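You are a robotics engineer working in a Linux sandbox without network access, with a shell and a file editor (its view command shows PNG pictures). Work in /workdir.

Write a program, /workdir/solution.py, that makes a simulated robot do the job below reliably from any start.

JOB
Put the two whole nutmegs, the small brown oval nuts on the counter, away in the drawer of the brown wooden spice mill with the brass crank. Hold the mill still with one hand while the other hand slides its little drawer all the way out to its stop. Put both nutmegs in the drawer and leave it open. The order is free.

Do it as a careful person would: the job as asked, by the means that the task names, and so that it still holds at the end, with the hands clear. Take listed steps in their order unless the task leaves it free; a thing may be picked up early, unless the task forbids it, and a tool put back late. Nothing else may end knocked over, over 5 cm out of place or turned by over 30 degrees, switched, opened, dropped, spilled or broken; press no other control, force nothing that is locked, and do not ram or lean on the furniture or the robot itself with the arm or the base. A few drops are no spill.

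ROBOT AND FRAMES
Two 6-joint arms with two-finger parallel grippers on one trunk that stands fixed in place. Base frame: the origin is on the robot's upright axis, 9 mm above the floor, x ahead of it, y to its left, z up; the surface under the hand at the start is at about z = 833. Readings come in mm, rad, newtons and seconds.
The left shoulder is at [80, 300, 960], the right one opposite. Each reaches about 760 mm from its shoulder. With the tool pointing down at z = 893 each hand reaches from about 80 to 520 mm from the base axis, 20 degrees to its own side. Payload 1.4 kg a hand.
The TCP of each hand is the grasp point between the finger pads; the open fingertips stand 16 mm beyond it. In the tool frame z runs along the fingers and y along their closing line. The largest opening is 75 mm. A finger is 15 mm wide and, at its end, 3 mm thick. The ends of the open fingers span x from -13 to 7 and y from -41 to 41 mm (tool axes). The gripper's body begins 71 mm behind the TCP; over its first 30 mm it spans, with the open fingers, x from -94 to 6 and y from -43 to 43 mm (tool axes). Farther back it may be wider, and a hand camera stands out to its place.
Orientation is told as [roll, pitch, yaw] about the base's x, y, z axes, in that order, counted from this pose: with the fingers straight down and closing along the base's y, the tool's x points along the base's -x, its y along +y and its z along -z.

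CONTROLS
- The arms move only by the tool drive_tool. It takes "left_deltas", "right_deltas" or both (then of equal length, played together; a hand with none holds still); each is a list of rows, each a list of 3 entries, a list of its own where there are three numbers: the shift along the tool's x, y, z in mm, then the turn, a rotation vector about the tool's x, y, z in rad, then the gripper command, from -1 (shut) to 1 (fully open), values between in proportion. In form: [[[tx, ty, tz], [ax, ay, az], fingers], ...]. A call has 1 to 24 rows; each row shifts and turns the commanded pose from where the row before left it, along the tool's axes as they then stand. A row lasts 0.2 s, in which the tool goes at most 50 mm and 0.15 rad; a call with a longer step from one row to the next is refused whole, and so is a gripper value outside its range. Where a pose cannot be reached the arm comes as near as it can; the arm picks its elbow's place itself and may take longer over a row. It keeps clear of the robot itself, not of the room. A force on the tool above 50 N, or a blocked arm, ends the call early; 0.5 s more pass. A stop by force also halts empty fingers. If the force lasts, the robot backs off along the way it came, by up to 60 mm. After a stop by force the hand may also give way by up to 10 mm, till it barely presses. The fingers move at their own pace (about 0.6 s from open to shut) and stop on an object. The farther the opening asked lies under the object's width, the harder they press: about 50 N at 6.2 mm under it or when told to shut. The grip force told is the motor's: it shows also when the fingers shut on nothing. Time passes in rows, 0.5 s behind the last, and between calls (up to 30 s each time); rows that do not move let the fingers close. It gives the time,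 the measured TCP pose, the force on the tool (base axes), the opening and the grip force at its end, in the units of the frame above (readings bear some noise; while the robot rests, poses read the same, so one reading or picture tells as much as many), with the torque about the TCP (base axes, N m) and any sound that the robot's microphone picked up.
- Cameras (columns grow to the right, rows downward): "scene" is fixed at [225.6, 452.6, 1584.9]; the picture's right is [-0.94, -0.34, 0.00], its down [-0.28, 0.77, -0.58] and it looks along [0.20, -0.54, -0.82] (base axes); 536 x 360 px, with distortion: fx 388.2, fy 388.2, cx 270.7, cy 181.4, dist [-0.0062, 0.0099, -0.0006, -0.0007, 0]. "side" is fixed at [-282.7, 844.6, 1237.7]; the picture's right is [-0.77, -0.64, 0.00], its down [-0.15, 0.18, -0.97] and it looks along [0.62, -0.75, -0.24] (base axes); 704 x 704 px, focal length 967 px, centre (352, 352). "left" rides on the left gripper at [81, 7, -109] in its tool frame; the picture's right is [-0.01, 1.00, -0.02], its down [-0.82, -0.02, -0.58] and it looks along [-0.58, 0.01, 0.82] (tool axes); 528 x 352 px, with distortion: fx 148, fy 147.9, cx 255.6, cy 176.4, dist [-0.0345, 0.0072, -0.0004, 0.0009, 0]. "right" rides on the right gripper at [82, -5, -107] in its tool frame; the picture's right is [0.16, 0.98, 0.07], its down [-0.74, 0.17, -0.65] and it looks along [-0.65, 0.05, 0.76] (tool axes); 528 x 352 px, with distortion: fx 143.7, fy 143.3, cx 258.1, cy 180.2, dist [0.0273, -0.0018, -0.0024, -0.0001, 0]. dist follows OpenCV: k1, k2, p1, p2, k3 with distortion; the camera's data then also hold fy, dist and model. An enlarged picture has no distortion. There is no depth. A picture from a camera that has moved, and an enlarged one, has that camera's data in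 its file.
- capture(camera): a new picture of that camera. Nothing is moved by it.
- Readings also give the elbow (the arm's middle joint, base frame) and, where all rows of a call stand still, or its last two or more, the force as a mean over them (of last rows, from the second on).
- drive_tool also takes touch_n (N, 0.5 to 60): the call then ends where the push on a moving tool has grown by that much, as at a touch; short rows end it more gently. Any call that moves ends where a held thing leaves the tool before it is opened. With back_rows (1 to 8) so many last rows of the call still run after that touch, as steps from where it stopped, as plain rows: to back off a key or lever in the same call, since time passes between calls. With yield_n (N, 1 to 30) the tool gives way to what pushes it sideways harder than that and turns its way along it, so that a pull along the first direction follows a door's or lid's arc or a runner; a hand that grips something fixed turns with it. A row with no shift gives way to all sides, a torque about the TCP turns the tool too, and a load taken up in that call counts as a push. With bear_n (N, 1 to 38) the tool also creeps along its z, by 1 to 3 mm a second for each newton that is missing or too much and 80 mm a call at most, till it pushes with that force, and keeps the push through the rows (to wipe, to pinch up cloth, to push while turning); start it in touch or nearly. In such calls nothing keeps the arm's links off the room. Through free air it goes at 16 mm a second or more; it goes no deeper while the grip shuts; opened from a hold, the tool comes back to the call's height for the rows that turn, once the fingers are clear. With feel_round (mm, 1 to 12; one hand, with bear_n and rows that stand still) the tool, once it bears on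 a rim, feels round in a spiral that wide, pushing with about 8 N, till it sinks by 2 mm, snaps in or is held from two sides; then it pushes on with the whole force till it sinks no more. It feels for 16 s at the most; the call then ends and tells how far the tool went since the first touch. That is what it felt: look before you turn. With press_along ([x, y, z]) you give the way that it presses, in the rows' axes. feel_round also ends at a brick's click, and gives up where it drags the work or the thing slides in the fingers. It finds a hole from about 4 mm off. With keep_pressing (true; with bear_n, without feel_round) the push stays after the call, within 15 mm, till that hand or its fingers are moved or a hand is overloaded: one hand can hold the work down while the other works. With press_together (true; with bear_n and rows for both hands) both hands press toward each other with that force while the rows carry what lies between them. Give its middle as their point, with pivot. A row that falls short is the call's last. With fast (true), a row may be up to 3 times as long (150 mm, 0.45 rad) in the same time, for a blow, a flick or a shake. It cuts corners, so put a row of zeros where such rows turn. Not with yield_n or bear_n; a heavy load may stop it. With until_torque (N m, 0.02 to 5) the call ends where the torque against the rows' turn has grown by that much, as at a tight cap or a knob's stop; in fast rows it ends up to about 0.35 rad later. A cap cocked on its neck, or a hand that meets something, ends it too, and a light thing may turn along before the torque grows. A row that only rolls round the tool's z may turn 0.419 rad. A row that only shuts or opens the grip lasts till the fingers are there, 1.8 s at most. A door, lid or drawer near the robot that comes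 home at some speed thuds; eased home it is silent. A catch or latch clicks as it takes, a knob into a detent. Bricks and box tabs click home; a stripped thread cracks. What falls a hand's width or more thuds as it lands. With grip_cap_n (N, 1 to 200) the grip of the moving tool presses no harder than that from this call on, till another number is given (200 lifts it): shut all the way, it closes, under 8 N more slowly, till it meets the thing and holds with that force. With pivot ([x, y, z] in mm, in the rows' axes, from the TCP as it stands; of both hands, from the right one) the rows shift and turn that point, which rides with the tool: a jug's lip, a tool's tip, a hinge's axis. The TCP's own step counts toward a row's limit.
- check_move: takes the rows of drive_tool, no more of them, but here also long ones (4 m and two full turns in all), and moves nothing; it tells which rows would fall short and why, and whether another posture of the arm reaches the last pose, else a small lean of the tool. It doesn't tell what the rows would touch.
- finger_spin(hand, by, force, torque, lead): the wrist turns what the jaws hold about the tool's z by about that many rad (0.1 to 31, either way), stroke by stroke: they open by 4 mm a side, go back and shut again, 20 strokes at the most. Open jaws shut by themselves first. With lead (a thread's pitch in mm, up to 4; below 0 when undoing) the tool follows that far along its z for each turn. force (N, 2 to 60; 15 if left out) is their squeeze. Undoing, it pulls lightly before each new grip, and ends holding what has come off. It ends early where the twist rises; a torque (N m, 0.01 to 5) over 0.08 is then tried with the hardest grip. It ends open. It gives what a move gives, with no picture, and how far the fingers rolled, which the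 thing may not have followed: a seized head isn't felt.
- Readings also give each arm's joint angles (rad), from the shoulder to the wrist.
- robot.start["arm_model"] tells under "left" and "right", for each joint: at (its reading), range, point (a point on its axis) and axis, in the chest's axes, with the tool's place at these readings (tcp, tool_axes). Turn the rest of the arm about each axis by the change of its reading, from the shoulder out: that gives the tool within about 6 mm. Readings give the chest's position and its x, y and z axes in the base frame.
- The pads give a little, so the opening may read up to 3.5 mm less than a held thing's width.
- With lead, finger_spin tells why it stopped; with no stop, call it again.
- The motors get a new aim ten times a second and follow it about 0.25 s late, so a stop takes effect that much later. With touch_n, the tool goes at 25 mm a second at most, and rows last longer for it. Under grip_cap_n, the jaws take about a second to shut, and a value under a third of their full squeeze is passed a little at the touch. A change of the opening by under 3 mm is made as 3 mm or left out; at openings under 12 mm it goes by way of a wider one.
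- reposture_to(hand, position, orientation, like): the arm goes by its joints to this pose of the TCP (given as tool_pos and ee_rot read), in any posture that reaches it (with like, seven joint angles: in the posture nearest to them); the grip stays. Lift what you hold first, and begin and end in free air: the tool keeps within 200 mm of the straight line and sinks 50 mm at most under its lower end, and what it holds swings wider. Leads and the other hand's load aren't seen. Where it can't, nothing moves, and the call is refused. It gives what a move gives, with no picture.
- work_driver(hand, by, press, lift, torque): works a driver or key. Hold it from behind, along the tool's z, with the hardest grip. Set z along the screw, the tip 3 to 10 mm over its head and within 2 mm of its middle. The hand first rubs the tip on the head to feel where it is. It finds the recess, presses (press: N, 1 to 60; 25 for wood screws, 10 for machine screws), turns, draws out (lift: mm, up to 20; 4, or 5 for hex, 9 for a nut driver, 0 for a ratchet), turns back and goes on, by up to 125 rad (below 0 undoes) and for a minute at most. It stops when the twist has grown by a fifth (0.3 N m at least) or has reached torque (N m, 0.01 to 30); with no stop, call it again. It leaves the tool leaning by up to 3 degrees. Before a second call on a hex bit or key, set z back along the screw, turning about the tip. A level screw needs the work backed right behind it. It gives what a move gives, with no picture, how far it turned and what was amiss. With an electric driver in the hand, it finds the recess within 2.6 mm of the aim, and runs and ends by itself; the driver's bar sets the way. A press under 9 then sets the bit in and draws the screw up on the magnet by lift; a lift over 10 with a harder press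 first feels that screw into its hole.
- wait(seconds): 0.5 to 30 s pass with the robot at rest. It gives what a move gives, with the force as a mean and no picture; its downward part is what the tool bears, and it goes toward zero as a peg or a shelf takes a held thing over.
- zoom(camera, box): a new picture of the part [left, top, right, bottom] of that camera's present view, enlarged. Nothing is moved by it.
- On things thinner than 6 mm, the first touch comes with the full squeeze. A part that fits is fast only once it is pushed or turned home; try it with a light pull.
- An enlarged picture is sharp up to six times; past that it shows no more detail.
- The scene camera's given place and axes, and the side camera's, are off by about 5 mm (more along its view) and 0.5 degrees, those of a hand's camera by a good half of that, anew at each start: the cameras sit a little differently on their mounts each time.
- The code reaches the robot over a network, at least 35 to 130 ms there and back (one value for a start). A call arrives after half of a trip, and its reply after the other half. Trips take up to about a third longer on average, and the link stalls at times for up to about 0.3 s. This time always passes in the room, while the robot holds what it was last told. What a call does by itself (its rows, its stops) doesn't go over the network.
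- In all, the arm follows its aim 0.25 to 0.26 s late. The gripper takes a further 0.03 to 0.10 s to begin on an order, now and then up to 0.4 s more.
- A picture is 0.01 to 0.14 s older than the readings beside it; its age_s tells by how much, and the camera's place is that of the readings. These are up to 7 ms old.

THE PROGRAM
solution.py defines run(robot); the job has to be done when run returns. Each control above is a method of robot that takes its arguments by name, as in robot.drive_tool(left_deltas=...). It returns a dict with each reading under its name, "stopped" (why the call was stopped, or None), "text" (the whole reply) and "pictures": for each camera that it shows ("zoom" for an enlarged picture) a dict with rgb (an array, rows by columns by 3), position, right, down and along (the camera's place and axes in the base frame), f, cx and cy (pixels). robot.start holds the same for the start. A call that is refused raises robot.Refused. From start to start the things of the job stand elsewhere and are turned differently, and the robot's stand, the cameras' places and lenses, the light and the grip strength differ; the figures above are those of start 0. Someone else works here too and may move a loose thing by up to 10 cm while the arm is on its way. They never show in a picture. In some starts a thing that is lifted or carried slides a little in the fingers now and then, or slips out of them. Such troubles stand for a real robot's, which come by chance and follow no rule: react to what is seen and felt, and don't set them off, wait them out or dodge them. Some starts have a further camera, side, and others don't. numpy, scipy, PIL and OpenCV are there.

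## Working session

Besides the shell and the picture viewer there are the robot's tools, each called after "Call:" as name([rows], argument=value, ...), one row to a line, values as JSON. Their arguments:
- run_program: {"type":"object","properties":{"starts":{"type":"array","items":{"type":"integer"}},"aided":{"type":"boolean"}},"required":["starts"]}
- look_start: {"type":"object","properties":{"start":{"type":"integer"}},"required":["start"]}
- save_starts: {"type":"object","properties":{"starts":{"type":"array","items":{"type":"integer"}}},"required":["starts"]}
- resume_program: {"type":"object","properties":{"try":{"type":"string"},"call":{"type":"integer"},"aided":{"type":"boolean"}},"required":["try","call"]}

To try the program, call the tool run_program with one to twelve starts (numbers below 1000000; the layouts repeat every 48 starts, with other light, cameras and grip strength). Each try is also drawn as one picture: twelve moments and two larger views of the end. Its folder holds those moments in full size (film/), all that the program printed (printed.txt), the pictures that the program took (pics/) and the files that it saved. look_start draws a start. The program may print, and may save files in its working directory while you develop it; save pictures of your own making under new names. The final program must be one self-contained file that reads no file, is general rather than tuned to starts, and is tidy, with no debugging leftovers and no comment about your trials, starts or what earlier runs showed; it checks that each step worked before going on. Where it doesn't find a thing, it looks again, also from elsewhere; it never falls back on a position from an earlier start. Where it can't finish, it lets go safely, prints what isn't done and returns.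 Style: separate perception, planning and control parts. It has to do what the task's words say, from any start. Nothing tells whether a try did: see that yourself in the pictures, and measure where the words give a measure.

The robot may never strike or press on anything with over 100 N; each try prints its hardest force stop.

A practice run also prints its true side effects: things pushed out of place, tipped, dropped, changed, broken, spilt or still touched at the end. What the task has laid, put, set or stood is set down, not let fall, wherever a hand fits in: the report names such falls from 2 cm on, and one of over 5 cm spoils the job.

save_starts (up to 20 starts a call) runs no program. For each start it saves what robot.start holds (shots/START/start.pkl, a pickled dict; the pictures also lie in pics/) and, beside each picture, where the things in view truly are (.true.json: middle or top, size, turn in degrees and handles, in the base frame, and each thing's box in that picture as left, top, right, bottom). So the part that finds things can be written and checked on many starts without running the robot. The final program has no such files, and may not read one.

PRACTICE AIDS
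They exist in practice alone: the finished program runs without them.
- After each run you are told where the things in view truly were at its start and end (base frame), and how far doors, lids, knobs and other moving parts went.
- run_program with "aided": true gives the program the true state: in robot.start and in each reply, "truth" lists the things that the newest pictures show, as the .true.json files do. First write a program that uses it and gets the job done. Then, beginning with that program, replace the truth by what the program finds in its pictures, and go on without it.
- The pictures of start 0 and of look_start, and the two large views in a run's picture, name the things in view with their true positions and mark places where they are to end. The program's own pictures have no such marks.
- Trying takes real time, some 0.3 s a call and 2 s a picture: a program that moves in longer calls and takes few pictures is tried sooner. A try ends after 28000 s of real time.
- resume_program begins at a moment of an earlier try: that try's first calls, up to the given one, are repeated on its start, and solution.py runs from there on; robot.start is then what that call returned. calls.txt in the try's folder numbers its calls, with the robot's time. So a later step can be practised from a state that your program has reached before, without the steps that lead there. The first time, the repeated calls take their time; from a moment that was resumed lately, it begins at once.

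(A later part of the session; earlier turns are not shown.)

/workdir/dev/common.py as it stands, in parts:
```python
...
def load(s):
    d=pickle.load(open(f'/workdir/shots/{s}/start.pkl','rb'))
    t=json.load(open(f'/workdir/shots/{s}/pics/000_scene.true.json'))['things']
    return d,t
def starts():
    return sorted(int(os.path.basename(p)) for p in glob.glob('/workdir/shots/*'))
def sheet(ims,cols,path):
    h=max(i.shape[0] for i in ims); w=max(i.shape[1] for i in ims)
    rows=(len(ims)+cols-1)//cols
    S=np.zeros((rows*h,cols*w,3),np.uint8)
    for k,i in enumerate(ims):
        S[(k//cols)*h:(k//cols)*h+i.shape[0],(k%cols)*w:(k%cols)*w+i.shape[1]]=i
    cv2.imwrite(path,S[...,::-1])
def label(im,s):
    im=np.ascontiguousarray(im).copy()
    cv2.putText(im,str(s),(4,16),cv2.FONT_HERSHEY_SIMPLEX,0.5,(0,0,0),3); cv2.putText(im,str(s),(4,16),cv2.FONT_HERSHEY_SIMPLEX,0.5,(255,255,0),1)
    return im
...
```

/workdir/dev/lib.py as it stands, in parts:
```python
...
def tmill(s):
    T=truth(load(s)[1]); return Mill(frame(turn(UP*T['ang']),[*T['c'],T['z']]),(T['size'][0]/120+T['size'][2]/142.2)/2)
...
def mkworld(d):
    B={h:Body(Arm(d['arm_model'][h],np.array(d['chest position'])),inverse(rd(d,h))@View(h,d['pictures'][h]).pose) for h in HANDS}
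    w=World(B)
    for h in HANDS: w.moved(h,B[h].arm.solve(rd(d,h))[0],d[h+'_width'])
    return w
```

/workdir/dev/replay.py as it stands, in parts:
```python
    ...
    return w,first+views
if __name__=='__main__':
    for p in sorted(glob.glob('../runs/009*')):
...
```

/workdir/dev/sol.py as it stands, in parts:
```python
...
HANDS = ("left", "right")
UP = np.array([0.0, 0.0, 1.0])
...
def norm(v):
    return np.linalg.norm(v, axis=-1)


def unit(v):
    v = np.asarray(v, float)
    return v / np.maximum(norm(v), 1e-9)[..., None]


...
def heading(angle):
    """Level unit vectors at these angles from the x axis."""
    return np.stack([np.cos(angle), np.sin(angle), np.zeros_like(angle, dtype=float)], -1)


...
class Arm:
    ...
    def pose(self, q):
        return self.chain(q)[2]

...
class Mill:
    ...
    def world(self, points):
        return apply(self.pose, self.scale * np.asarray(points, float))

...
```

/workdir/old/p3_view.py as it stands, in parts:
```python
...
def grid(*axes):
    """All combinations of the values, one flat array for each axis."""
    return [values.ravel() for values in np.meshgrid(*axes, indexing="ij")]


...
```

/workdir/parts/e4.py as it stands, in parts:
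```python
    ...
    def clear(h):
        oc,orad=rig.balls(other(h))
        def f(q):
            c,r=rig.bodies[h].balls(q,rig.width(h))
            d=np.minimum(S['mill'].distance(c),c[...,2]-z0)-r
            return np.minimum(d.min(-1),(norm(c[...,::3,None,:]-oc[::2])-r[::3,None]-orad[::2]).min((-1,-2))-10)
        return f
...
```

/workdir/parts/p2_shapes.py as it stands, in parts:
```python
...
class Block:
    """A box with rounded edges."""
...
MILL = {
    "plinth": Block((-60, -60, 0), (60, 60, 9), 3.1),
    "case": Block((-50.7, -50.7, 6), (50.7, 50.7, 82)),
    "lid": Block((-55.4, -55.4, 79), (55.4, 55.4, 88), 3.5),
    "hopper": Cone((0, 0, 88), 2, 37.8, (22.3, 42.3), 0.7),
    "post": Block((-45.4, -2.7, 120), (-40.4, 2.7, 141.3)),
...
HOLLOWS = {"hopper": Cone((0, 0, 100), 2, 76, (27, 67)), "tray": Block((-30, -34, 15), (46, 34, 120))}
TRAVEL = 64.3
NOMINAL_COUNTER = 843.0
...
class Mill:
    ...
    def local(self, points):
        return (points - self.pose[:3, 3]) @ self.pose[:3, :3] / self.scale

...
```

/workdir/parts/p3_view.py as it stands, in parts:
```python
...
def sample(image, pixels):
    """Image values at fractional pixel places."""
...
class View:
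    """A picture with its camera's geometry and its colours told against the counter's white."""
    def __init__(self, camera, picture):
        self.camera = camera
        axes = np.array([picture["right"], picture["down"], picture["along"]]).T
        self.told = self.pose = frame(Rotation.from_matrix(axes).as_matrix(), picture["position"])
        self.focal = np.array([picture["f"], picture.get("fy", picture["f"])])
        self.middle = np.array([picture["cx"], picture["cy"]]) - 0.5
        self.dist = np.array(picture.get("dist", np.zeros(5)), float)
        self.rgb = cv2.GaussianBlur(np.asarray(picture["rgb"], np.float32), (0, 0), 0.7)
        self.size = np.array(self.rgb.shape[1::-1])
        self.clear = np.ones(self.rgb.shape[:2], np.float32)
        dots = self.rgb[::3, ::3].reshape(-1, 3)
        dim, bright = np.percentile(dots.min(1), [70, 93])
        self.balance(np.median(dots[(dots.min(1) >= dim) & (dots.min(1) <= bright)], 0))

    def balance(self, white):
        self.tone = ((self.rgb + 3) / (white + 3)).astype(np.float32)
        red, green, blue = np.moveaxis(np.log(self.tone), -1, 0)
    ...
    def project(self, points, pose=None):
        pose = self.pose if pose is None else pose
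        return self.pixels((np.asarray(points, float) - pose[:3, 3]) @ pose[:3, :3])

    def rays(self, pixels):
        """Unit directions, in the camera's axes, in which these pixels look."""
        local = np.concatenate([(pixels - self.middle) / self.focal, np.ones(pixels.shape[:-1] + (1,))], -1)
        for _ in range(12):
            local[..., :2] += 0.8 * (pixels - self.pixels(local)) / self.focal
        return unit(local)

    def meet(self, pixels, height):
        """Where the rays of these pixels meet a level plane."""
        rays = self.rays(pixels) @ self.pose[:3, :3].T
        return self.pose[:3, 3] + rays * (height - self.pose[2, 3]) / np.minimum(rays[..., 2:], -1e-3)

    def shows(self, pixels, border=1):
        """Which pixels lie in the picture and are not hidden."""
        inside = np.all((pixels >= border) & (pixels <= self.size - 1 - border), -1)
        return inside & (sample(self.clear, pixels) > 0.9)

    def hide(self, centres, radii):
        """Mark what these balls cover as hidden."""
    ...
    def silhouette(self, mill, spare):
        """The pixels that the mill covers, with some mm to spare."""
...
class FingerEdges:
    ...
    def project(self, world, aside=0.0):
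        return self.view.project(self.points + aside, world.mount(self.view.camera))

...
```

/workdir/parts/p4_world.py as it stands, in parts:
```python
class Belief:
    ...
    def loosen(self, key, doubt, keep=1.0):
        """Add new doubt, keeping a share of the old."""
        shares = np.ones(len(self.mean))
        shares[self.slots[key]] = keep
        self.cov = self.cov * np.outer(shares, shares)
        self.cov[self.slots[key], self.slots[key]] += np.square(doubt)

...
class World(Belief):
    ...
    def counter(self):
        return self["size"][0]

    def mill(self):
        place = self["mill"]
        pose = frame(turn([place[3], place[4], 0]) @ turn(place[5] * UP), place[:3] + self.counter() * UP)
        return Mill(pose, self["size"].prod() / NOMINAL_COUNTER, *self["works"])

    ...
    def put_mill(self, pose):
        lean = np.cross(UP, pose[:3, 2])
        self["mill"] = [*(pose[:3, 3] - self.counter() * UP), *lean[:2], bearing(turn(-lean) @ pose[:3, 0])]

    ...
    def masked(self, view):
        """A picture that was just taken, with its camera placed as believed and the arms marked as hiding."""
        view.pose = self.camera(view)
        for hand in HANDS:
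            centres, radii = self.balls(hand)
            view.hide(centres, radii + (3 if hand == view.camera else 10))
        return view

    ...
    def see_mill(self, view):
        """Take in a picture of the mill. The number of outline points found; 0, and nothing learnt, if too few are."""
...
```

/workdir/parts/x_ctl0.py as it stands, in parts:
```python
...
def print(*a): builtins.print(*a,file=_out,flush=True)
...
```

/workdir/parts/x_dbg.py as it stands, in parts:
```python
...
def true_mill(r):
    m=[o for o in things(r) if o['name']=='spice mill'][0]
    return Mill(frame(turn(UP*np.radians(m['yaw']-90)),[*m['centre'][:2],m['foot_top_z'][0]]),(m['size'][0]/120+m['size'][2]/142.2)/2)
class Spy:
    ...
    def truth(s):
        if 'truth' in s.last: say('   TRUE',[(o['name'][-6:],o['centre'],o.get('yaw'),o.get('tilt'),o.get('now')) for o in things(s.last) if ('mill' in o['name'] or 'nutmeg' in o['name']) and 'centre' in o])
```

View /workdir/pics/a.png

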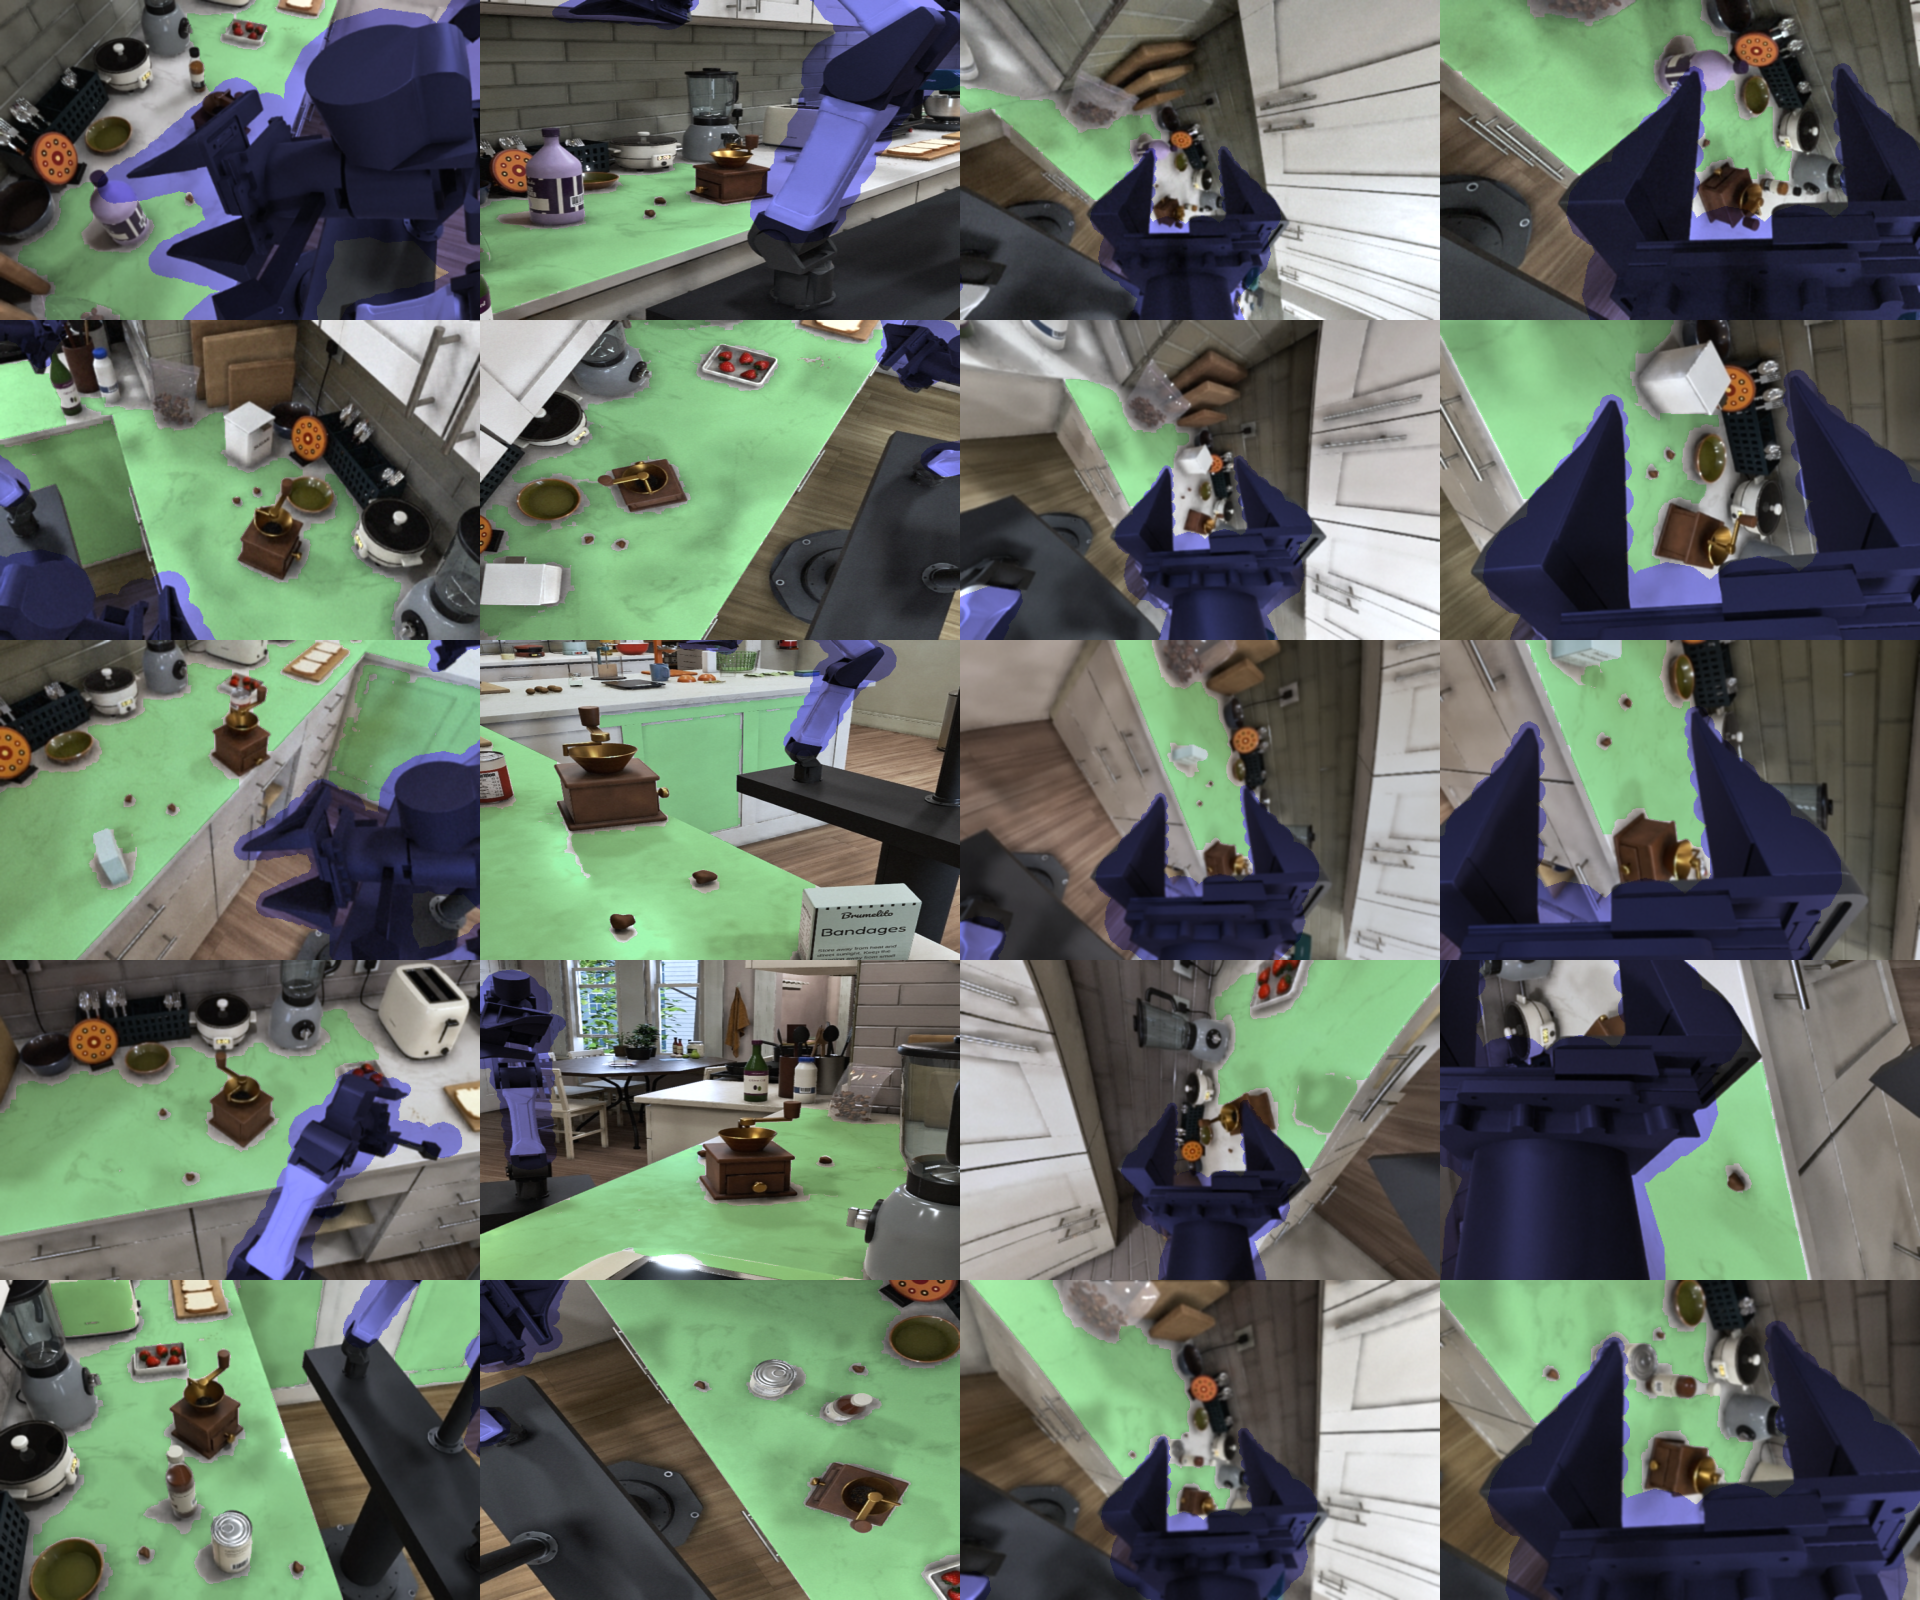

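```bash
cd /workdir/dev && cat > a.py <<'E'
from lib import *
L=pickle.load(open('../runs/009_start51/log.pkl','rb')); d=load(51)[0]
ims=[label(d['pictures']['scene']['rgb'],'saved'),label(L[0][2]['pictures']['scene']['rgb'],'run start')]+[label(R['pictures']['scene']['rgb'],'later') for n,k,R in L if n=='capture' and k['camera']=='scene'][:1]
sheet(ims,3,'../pics/a.png'); print([o['name'] for o in load(51)[1]])
E
python3 a.py
```

```text
['spice mill', 'spice mill drawer', 'nutmeg', 'nutmeg', 'box of bandages', 'spice mill crank', 'open-bay cabinet drawer']
```

View /workdir/pics/a.png

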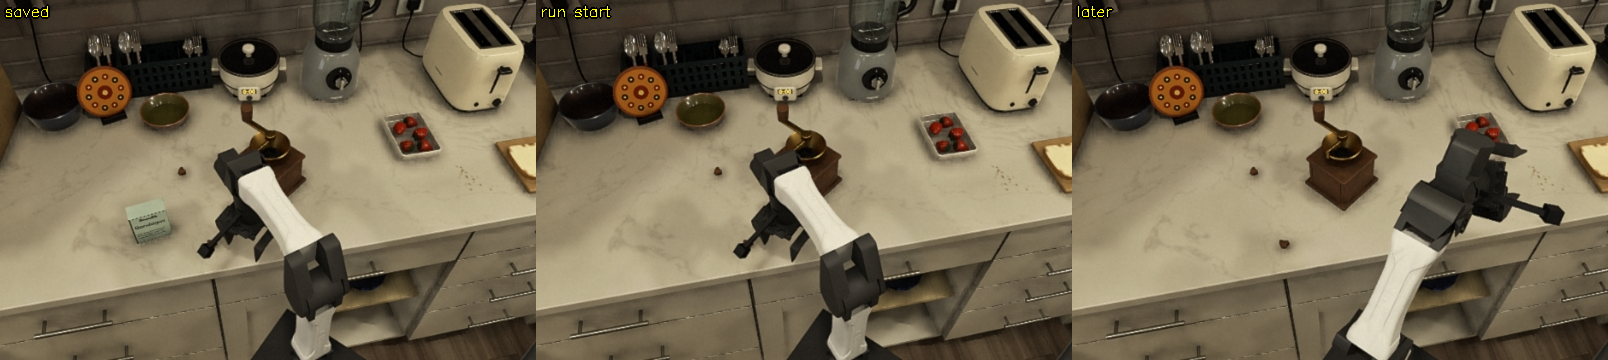

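```bash
cd /workdir && cat > parts/p5_room.py <<'E'


def spot_nutmegs(view, mill, height):
    """Pixels and places of the small brown ovals that a picture shows lying free on the counter."""
    blue = view.tone[..., 2]
    free = (view.clear > 0) & ~view.silhouette(mill, 3.0)
    free[[0, -1]], free[:, [0, -1]] = False, False
    labels, _ = ndimage.label((view.brown > 0.3) & (blue < 0.45) & free)
    radius = NUTMEG * mill.scale
    found = []
    for label, box in enumerate(ndimage.find_objects(labels), 1):
        middle = np.array([box[1].start + box[1].stop - 1, box[0].start + box[0].stop - 1]) / 2
        place = view.meet(middle, height + radius)
        if np.hypot(place[0], abs(place[1]) - 300) > 1000:
            continue
        span = int(2.5 * np.abs(view.project(place + radius * np.eye(3)) - middle).max()) + 3
        window = tuple(slice(max(part.start - span, 0), part.stop + span) for part in box)
        seed = labels[window] == label
        dark, ground = np.percentile(blue[window][seed], 50), np.percentile(blue[window][free[window]], 65)
        patches, _ = ndimage.label((blue[window] < 0.58 * dark + 0.42 * ground) & free[window])
        blob = patches == max(np.bincount(patches[seed]).argmax(), 1)
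        rim = ndimage.binary_dilation(blob) & ~blob
        if blob.sum() < 8 or ground < max(0.35, 2 * dark) or np.mean(~free[window][rim]) > 0.15:
            continue
        pixels = np.argwhere(blob)[:, ::-1] + [window[1].start, window[0].start]
        cloud = view.rays(pixels.astype(float)) * norm(place - view.pose[:3, 3]) / radius
        spread, axes = np.linalg.eigh(np.cov(cloud.T))
        narrow, long = 2 * np.sqrt(spread[1:])
        if 0.68 < narrow < 1.4 and long < 2.7 and view.brown[window][blob].mean() > 0.35:
            ahead = (cloud - cloud.mean(0)) @ axes[:, 2] > 0
            found += [pixels.mean(0)] if long < 1.75 else [pixels[ahead].mean(0), pixels[~ahead].mean(0)]
    found = np.array([pixel for k, pixel in enumerate(found) if all(norm(pixel - seen) > 3 for seen in found[:k])])
    return found.reshape(-1, 2), view.meet(found.reshape(-1, 2), height + radius)


def counter_marks(view, mill, height):
    """1 where a picture shows bare counter (large, even, whitish patches), -1 where another thing, 0 if unsure."""
    logs = np.log(view.tone)
    light = cv2.GaussianBlur(logs.mean(-1), (0, 0), 0.7)
    tint = cv2.GaussianBlur(logs - logs.mean(-1, keepdims=True), (0, 0), 1.3)
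    change = np.hypot(*np.gradient(light)) + 2.5 * norm(np.hypot(*np.gradient(tint, axis=(0, 1))))
    whitish = (light > -1.1) & (norm(tint) < 0.13) & (view.clear > 0)
    limit = max(0.024, 2.6 * np.percentile(change[whitish], 30)) if whitish.any() else 0.0
    labels, count = ndimage.label(ndimage.binary_opening(whitish & (change < limit), np.ones((3, 3))))
    spots = view.project(np.stack(grid(np.arange(-300.0, 1100, 10), np.arange(-1200.0, 1200, 10), [height]), -1))
    column, row = np.round(spots[view.shows(spots)]).astype(int).T
    large = np.bincount(labels[row, column], minlength=count + 1) > 400
    large[0] = False
    bare, even = (ndimage.binary_dilation(mask, np.ones((5, 5))) & whitish for mask in (large[labels], labels > 0))
    return (bare * 1.0 - ~(even | (view.clear == 0) | view.silhouette(mill, 10.0))).astype(np.float32)


class Room:
    """What stands in the way: the counter up to its front edge, all on it that was not seen through, and the robot's stand."""

    CELL = 10.0
    STAND = (Block((-115, -435, 0), (155, 435, 860)), Block((-85, -35, 0), (-15, 35, 1500), 30.0),
             Block((-110, -125, 1465), (170, 125, 1650)))

    def __init__(self, views, mill, height, nutmegs):
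        self.height = height
        self.origin = np.array([-300.0, -1100.0, height])
        self.sights = [(view, counter_marks(view, mill, height)) for view in views]
        cells = self.origin + self.CELL * np.stack(np.meshgrid(range(131), range(221), [0], indexing="ij"), -1)[:, :, 0]
        bare, covered = self.votes(cells)
        self.inward, self.edge = self.front_edge(np.sqrt(bare / (bare + covered + 0.1)), bare + covered > 0, mill)
        self.solid = (bare <= 0.22 * covered) & (self.depth(cells) > 25)
        self.solid &= MILL["plinth"].distance(mill.local(cells)) > np.where(covered > 0, 25, 90)
        for nutmeg in nutmegs:
            self.solid &= norm(cells - nutmeg) > 34
        self.solid = ndimage.binary_opening(self.solid, np.ones((3, 3)))
        bare, covered = self.votes(cells[self.solid][:, None] + self.CELL * np.arange(int(29 * mill.scale))[:, None] * UP)
        self.tops = np.full(self.solid.shape, -1)
        self.tops[self.solid] = np.cumsum(np.where(bare > 0.22 * covered, -1, 1), 1).argmax(1) + 1
        along = np.cross(UP, self.inward)
        ends = np.array([[60, 300, 0], [60, -300, 0], mill.pose[:3, 3]]) @ along
        beside = (cells @ along < ends.min() - 280) | (cells @ along > ends.max() + 280)
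        self.tops[beside & (self.depth(cells) <= 25)] = 32
        levels = np.arange(64)
        cupboards = (self.depth(cells) > 270 * mill.scale)[..., None] & (levels > 43 * mill.scale)
        empty = (levels > self.tops[..., None]) & ~cupboards
        self.field = (ndimage.distance_transform_edt(empty) - 0.3).astype(np.float32) * self.CELL

    def votes(self, points):
        """From how many places bare counter was seen behind these points, and from how many something else."""
        places = {}
        for view, marks in self.sights:
            pixels = view.project(points)
            key = id(view) if view.camera in HANDS else view.camera
            places[key] = places.get(key, 0) + sample(marks, pixels) * view.shows(pixels)
        return sum(vote > 0.4 for vote in places.values()), sum(vote < -0.4 for vote in places.values())

    def front_edge(self, share, seen, mill):
        """The line between robot and mill with the most bare counter behind it and the least before it."""
        angle, depth = grid(np.radians(np.arange(-110, 111, 1.0)), np.arange(40.0, 420, 5))
        inward = heading(angle)
        edge = inward @ mill.pose[:3, 3] - depth
        possible = edge > 60 * inward[:, 0] + 300 * np.abs(inward[:, 1]) + 50
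        inward, edge, depth = inward[possible], edge[possible], depth[possible]
        line = (mill.pose[:3, 3] - depth[:, None] * inward)[:, None] + np.cross(UP, inward)[:, None] * np.arange(-450, 451, 30)[:, None]
        lean = ((share - 0.55) * seen).astype(np.float32)
        score = sum(np.sign(step) * sample(lean, (line + step * inward[:, None] - self.origin)[..., 1::-1] / self.CELL).sum(1)
                    for step in (-40, -20, -6, 6, 20, 40))
        return inward[score.argmax()], edge[score.argmax()]

    def depth(self, points):
        """How far points lie behind the counter's front edge."""
        return points @ self.inward - self.edge

    def above(self, points):
        """Distance of points from the counter and the cabinets under it."""
        rise, before = points[..., 2] - self.height, -35 - self.depth(points)
        return np.where(before > 0, np.hypot(before, np.maximum(rise, 0)), rise)

    def distance(self, points):
        """Distance of points from all else."""
        index = np.moveaxis((points - self.origin) / self.CELL, -1, 0)
        nearest = ndimage.map_coordinates(self.field, index, order=1, mode="nearest")
        return np.min([nearest] + [part.distance(points) for part in self.STAND], 0)


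def agreed_nutmegs(views, mill, height):
    """The places on the counter where most pictures show a nutmeg, best first."""
    sightings = [(place, view) for view in views for place in spot_nutmegs(view, mill, height)[1]]
    groups = []
    for place, view in sorted(sightings, key=lambda seen: unit(seen[0] - seen[1].pose[:3, 3])[2]):
        misses = [norm(np.cross(group[0][0] - place, unit(place - view.pose[:3, 3])))
                  if all(view is not seen for _, seen in group) else np.inf for group in groups]
        if min(misses, default=np.inf) < 14:
            groups[np.argmin(misses)].append((place, view))
        else:
            groups.append([(place, view)])

    def support(group):
        pixels = [(view, view.project(group[0][0])) for view in views]
        bare = sum(view.shows(pixel) and sample(view.tone, pixel)[2] > 0.7 for view, pixel in pixels
                   if all(view is not seen for _, seen in group))
        return len(group) - 0.7 * bare

    return [group[0][0] for group in sorted(groups, key=support, reverse=True) if support(group) > 0]
E
sed -i 's/^TRAVEL = 64.3/TRAVEL = 64.3\nNUTMEG = 9.3/' parts/p2_shapes.py
python3 - <<'E'
p=open('/workdir/parts/p3_view.py').read()
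p=p.replace('''        dots = self.rgb[::3, ::3].reshape(-1, 3)
        dim, bright = np.percentile(dots.min(1), [70, 93])
        self.balance(np.median(dots[(dots.min(1) >= dim) & (dots.min(1) <= bright)], 0))

    def balance(self, white):
''','''        self.balance(self.rgb[::3, ::3].reshape(-1, 3))

    def balance(self, dots):
        """Take the lighter ones of these colours for white."""
        dim, bright = np.percentile(dots.min(1), [68, 93])
        white = np.median(dots[(dots.min(1) >= dim) & (dots.min(1) <= bright)], 0)
''')
open('/workdir/parts/p3_view.py','w').write(p)
p=open('/workdir/parts/p4_world.py').read()
p=p.replace('''            view.hide(centres, radii + (3 if hand == view.camera else 10))
''','''            view.hide(centres, radii + (2 if hand == view.camera else 10))
        if self.counter():
            radius, angle = grid(np.arange(110, 330, 20), np.arange(0, 2 * np.pi, 0.1))
            around = view.project(self.mill().pose[:3, 3] + radius[:, None] * heading(angle))
            if view.shows(around).sum() > 100 and not self.carrier:
                view.balance(sample(view.rgb, around[view.shows(around)]))
''')
open('/workdir/parts/p4_world.py','w').write(p)
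E
cd dev && cat > t_nut.py <<'E'
from lib import *
miss=[];ims=[]
for s in starts():
    d,t=load(s); w=mkworld(d); m=tmill(s); N=np.array(truth(t)['nuts'])
    w['size']=[m.pose[2,3],m.scale*843/m.pose[2,3]]; w.put_mill(m.pose); w.loosen('size',[0,0],0.)
    for c in d['pictures']:
        v=w.masked(View(c,d['pictures'][c]))
        if c in HANDS: continue
        w.see_mill(v)
        px,P=spot_nutmegs(v,m,m.pose[2,3]); tp=v.project(N); used=set()
        def crop(p,tag):
            im=cv2.getRectSubPix(np.clip(v.tone*200*(.6+.4*v.clear[...,None]),0,255).astype(np.uint8),(60,60),tuple(map(float,p))); ims.append(label(cv2.resize(im,(150,150)),f'{tag} {s} {c[:2]}'))
        for n,p in zip(N,tp):
            e=norm(px-p)*norm(n-v.pose[:3,3])/v.focal[0]
            if len(e) and e.min()<12: used.add(e.argmin()); miss.append(e.min())
            elif v.shows(p,4) and not v.silhouette(m,8)[int(p[1]),int(p[0])]: crop(p,'miss')
        for k in range(len(px)):
            if k not in used: crop(px[k],'FALSE')
print(len(miss),np.percentile(miss,[50,90]),len(ims)); sheet(ims[:66],11,'../pics/a.png')
E
time python3 t_nut.py
```

```text
179 [2.63 4.69] 64
real	0m37.642s
user	0m58.933s
sys	0m0.515s
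```

View /workdir/pics/a.png

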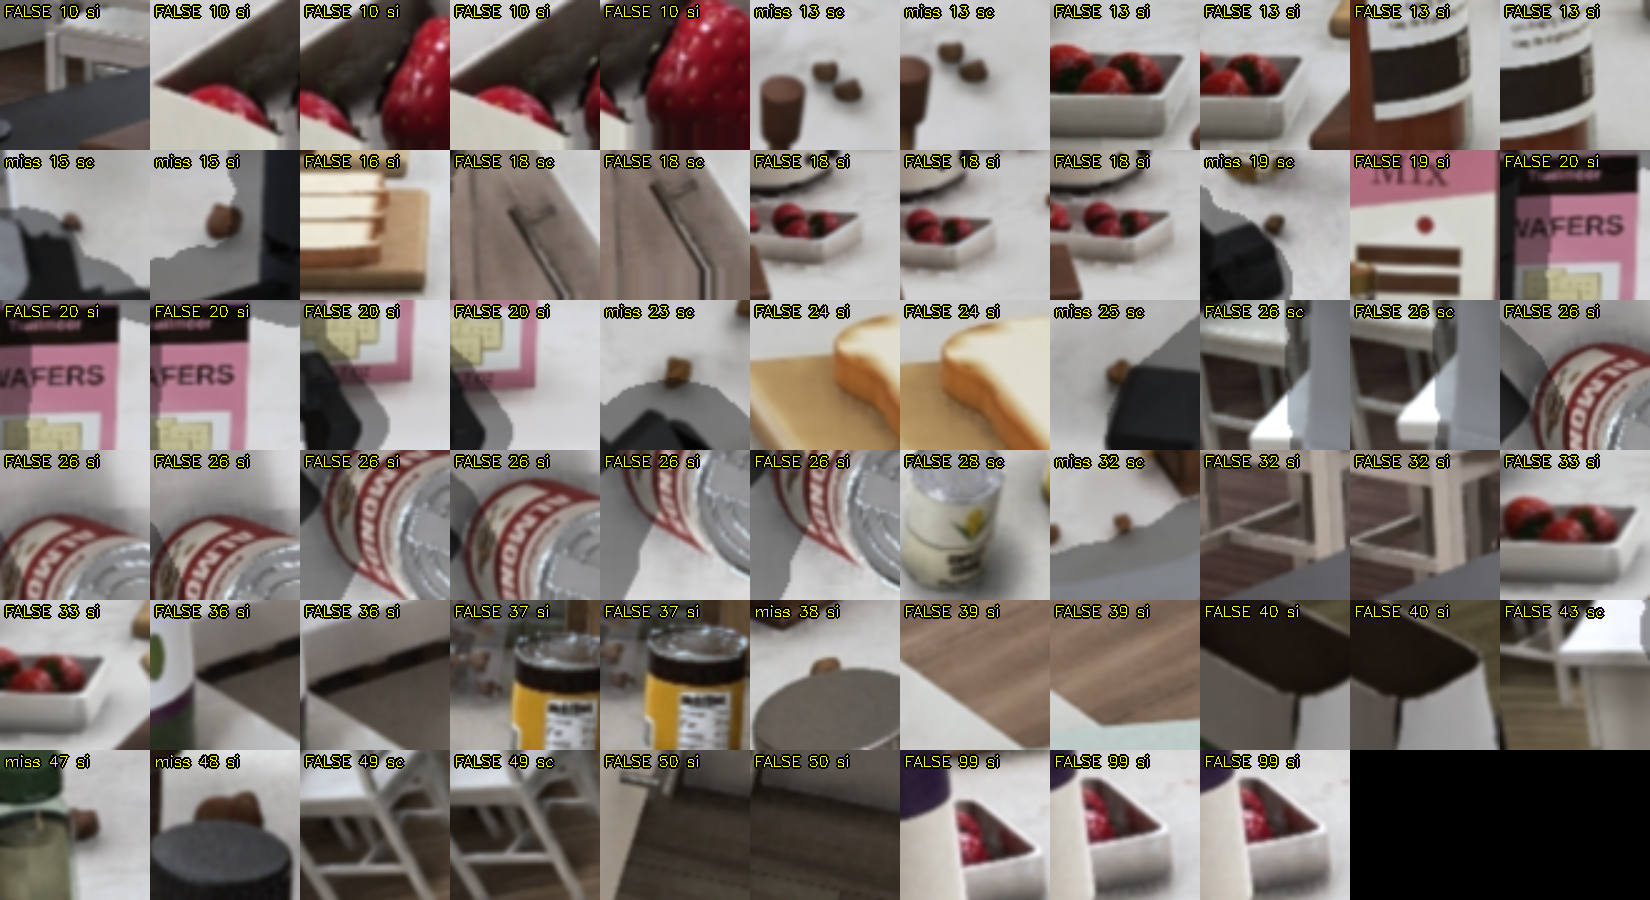

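```bash
cd /workdir && python3 - <<'E'
p=open('parts/p5_room.py').read()
a=p.index('        rim = ndimage.binary_dilation(blob)'); b=p.index('    found = np.array([pixel for k')
p=p[:a]+'''        if blob.sum() < 8 or ground < max(0.35, 2 * dark) or view.wood[window][blob].mean() < 0.35:
            continue
        apart = ndimage.distance_transform_edt(~blob)
        ring = view.tone[window][(apart > 0.2 * span) & (apart < 0.5 * span) & free[window]]
        plain = (ring[:, 2] > 0.6 * ground) & (ring.max(1) < 1.3 * ring.min(1))
        if np.mean(~free[window][apart == 1]) > 0.15 or plain.sum() <= 0.8 * len(ring):
            continue
        pixels = np.argwhere(blob)[:, ::-1] + [window[1].start, window[0].start]
        cloud = view.rays(pixels.astype(float)) * norm(place - view.pose[:3, 3]) / radius
        spread, axes = np.linalg.eigh(np.cov(cloud.T))
        halves = ((cloud - cloud.mean(0)) @ axes[:, 2] > 0) & (spread[2] > 0.72)
        for half in np.unique(halves):
            narrow, long = 2 * np.sqrt(np.abs(np.linalg.eigvalsh(np.cov(cloud[halves == half].T, ddof=0))[1:]))
            if 0.68 < narrow < 1.35 and long < 1.7:
                found.append(pixels[halves == half].mean(0))
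'''+p[b:]
open('parts/p5_room.py','w').write(p)
E
cd dev && python3 t_nut.py && cat > t_room.py <<'E'
from lib import *
def plot_room(room,mill,N,t=(),k=4):
    im=np.full(room.tops.shape+(3,),235,np.uint8); cells=room.origin+10*np.stack(np.meshgrid(range(131),range(221),[0],indexing='ij'),-1)[:,:,0]
    im[room.depth(cells)<0]=180; col=cv2.applyColorMap(np.clip(room.tops*7.5,0,255).astype(np.uint8),cv2.COLORMAP_JET)[...,::-1]; im[room.tops>=0]=col[room.tops>=0]
    im=cv2.resize(np.ascontiguousarray(im[::-1,::-1]),None,fx=k,fy=k,interpolation=0)
    q=lambda p:(int((1105-p[1])/10*k),int((1005-p[0])/10*k))
    cv2.polylines(im,[np.array([q(mill.world([x,y,0])) for x,y in((60,60),(60,0),(110,0),(60,0),(60,-60),(-60,-60),(-60,60))])],True,(120,60,0),2)
    for n in N: cv2.circle(im,q(n),6,(255,0,255),1)
    for b in ((60,300),(60,-300)): cv2.circle(im,q(b),12,(0,0,0),2)
    for o in t:
        if 'foot_top_z' in o and abs(o['foot_top_z'][0]-room.height)<12 and 'mill' not in o['name']:
            cv2.circle(im,q(o['centre']),int(max(o['size'][:2])/20*k),(0,0,0),1)
            if o['size'][2]>40: cv2.putText(im,'%d/%d'%(o['size'][2],10*room.tops[min(int((o['centre'][0]+305)/10),130),np.clip(int((o['centre'][1]+1105)/10),0,220)]),q(o['centre']),0,.45,(0,0,0),1)
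    return im,q
if __name__=='__main__':
  ims=[]
  for s in (0,16,28,29,31,39,41,51):
    w,V=pickle.load(open(f'/tmp/sv_{s}.pkl','rb')); t0=time.time(); m=w.mill()
    for v in V:
        p=v.project(m.pose[:3,3]+(np.arange(110,300,20)[:,None,None]*heading(np.arange(0,6.28,.1))).reshape(-1,3))
        if v.shows(p).sum()>100: v.balance(sample(v.rgb,p[v.shows(p)]))
    N=agreed_nutmegs(V,m,w.counter()); t1=time.time(); room=Room(V,m,w.counter(),N); t=load(s)[1]
    print(s,np.array(N)[:,:2].astype(int).tolist(),np.array(truth(t)['nuts'])[:,:2].tolist(),'%.1f %.1f'%(t1-t0,time.time()-t1))
    ims.append(label(plot_room(room,m,N,t,3)[0],s))
  sheet(ims,3,'../pics/b.png')
E
python3 t_room.py
```

```text
177 [2.63 4.7 ] 43
0 [[541, 32], [485, 112]] [[544.0, 32.0], [487.0, 114.0]] 0.7 1.5
16 [[531, 67], [694, 137], [955, 185], [976, 198]] [[696.0, 136.0], [530.0, 64.0]] 0.9 1.3
28 [[410, 700], [261, 779]] [[412.0, 704.0], [263.0, 781.0]] 1.1 1.2
29 [[438, 232], [710, 129]] [[704.0, 129.0], [436.0, 230.0]] 0.7 1.4
31 [[602, 109], [670, 117]] [[673.0, 117.0], [605.0, 109.0]] 1.8 1.4
39 [[692, 191], [815, 231]] [[816.0, 228.0], [688.0, 188.0]] 1.3 1.2
41 [[304, 661], [279, 618]] [[279.0, 619.0], [306.0, 658.0]] 0.8 1.2
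51 [[273, 842], [144, 635], [351, 1152], [330, 1132]] [[273.0, 847.0], [144.0, 639.0]] 1.0 1.2
```

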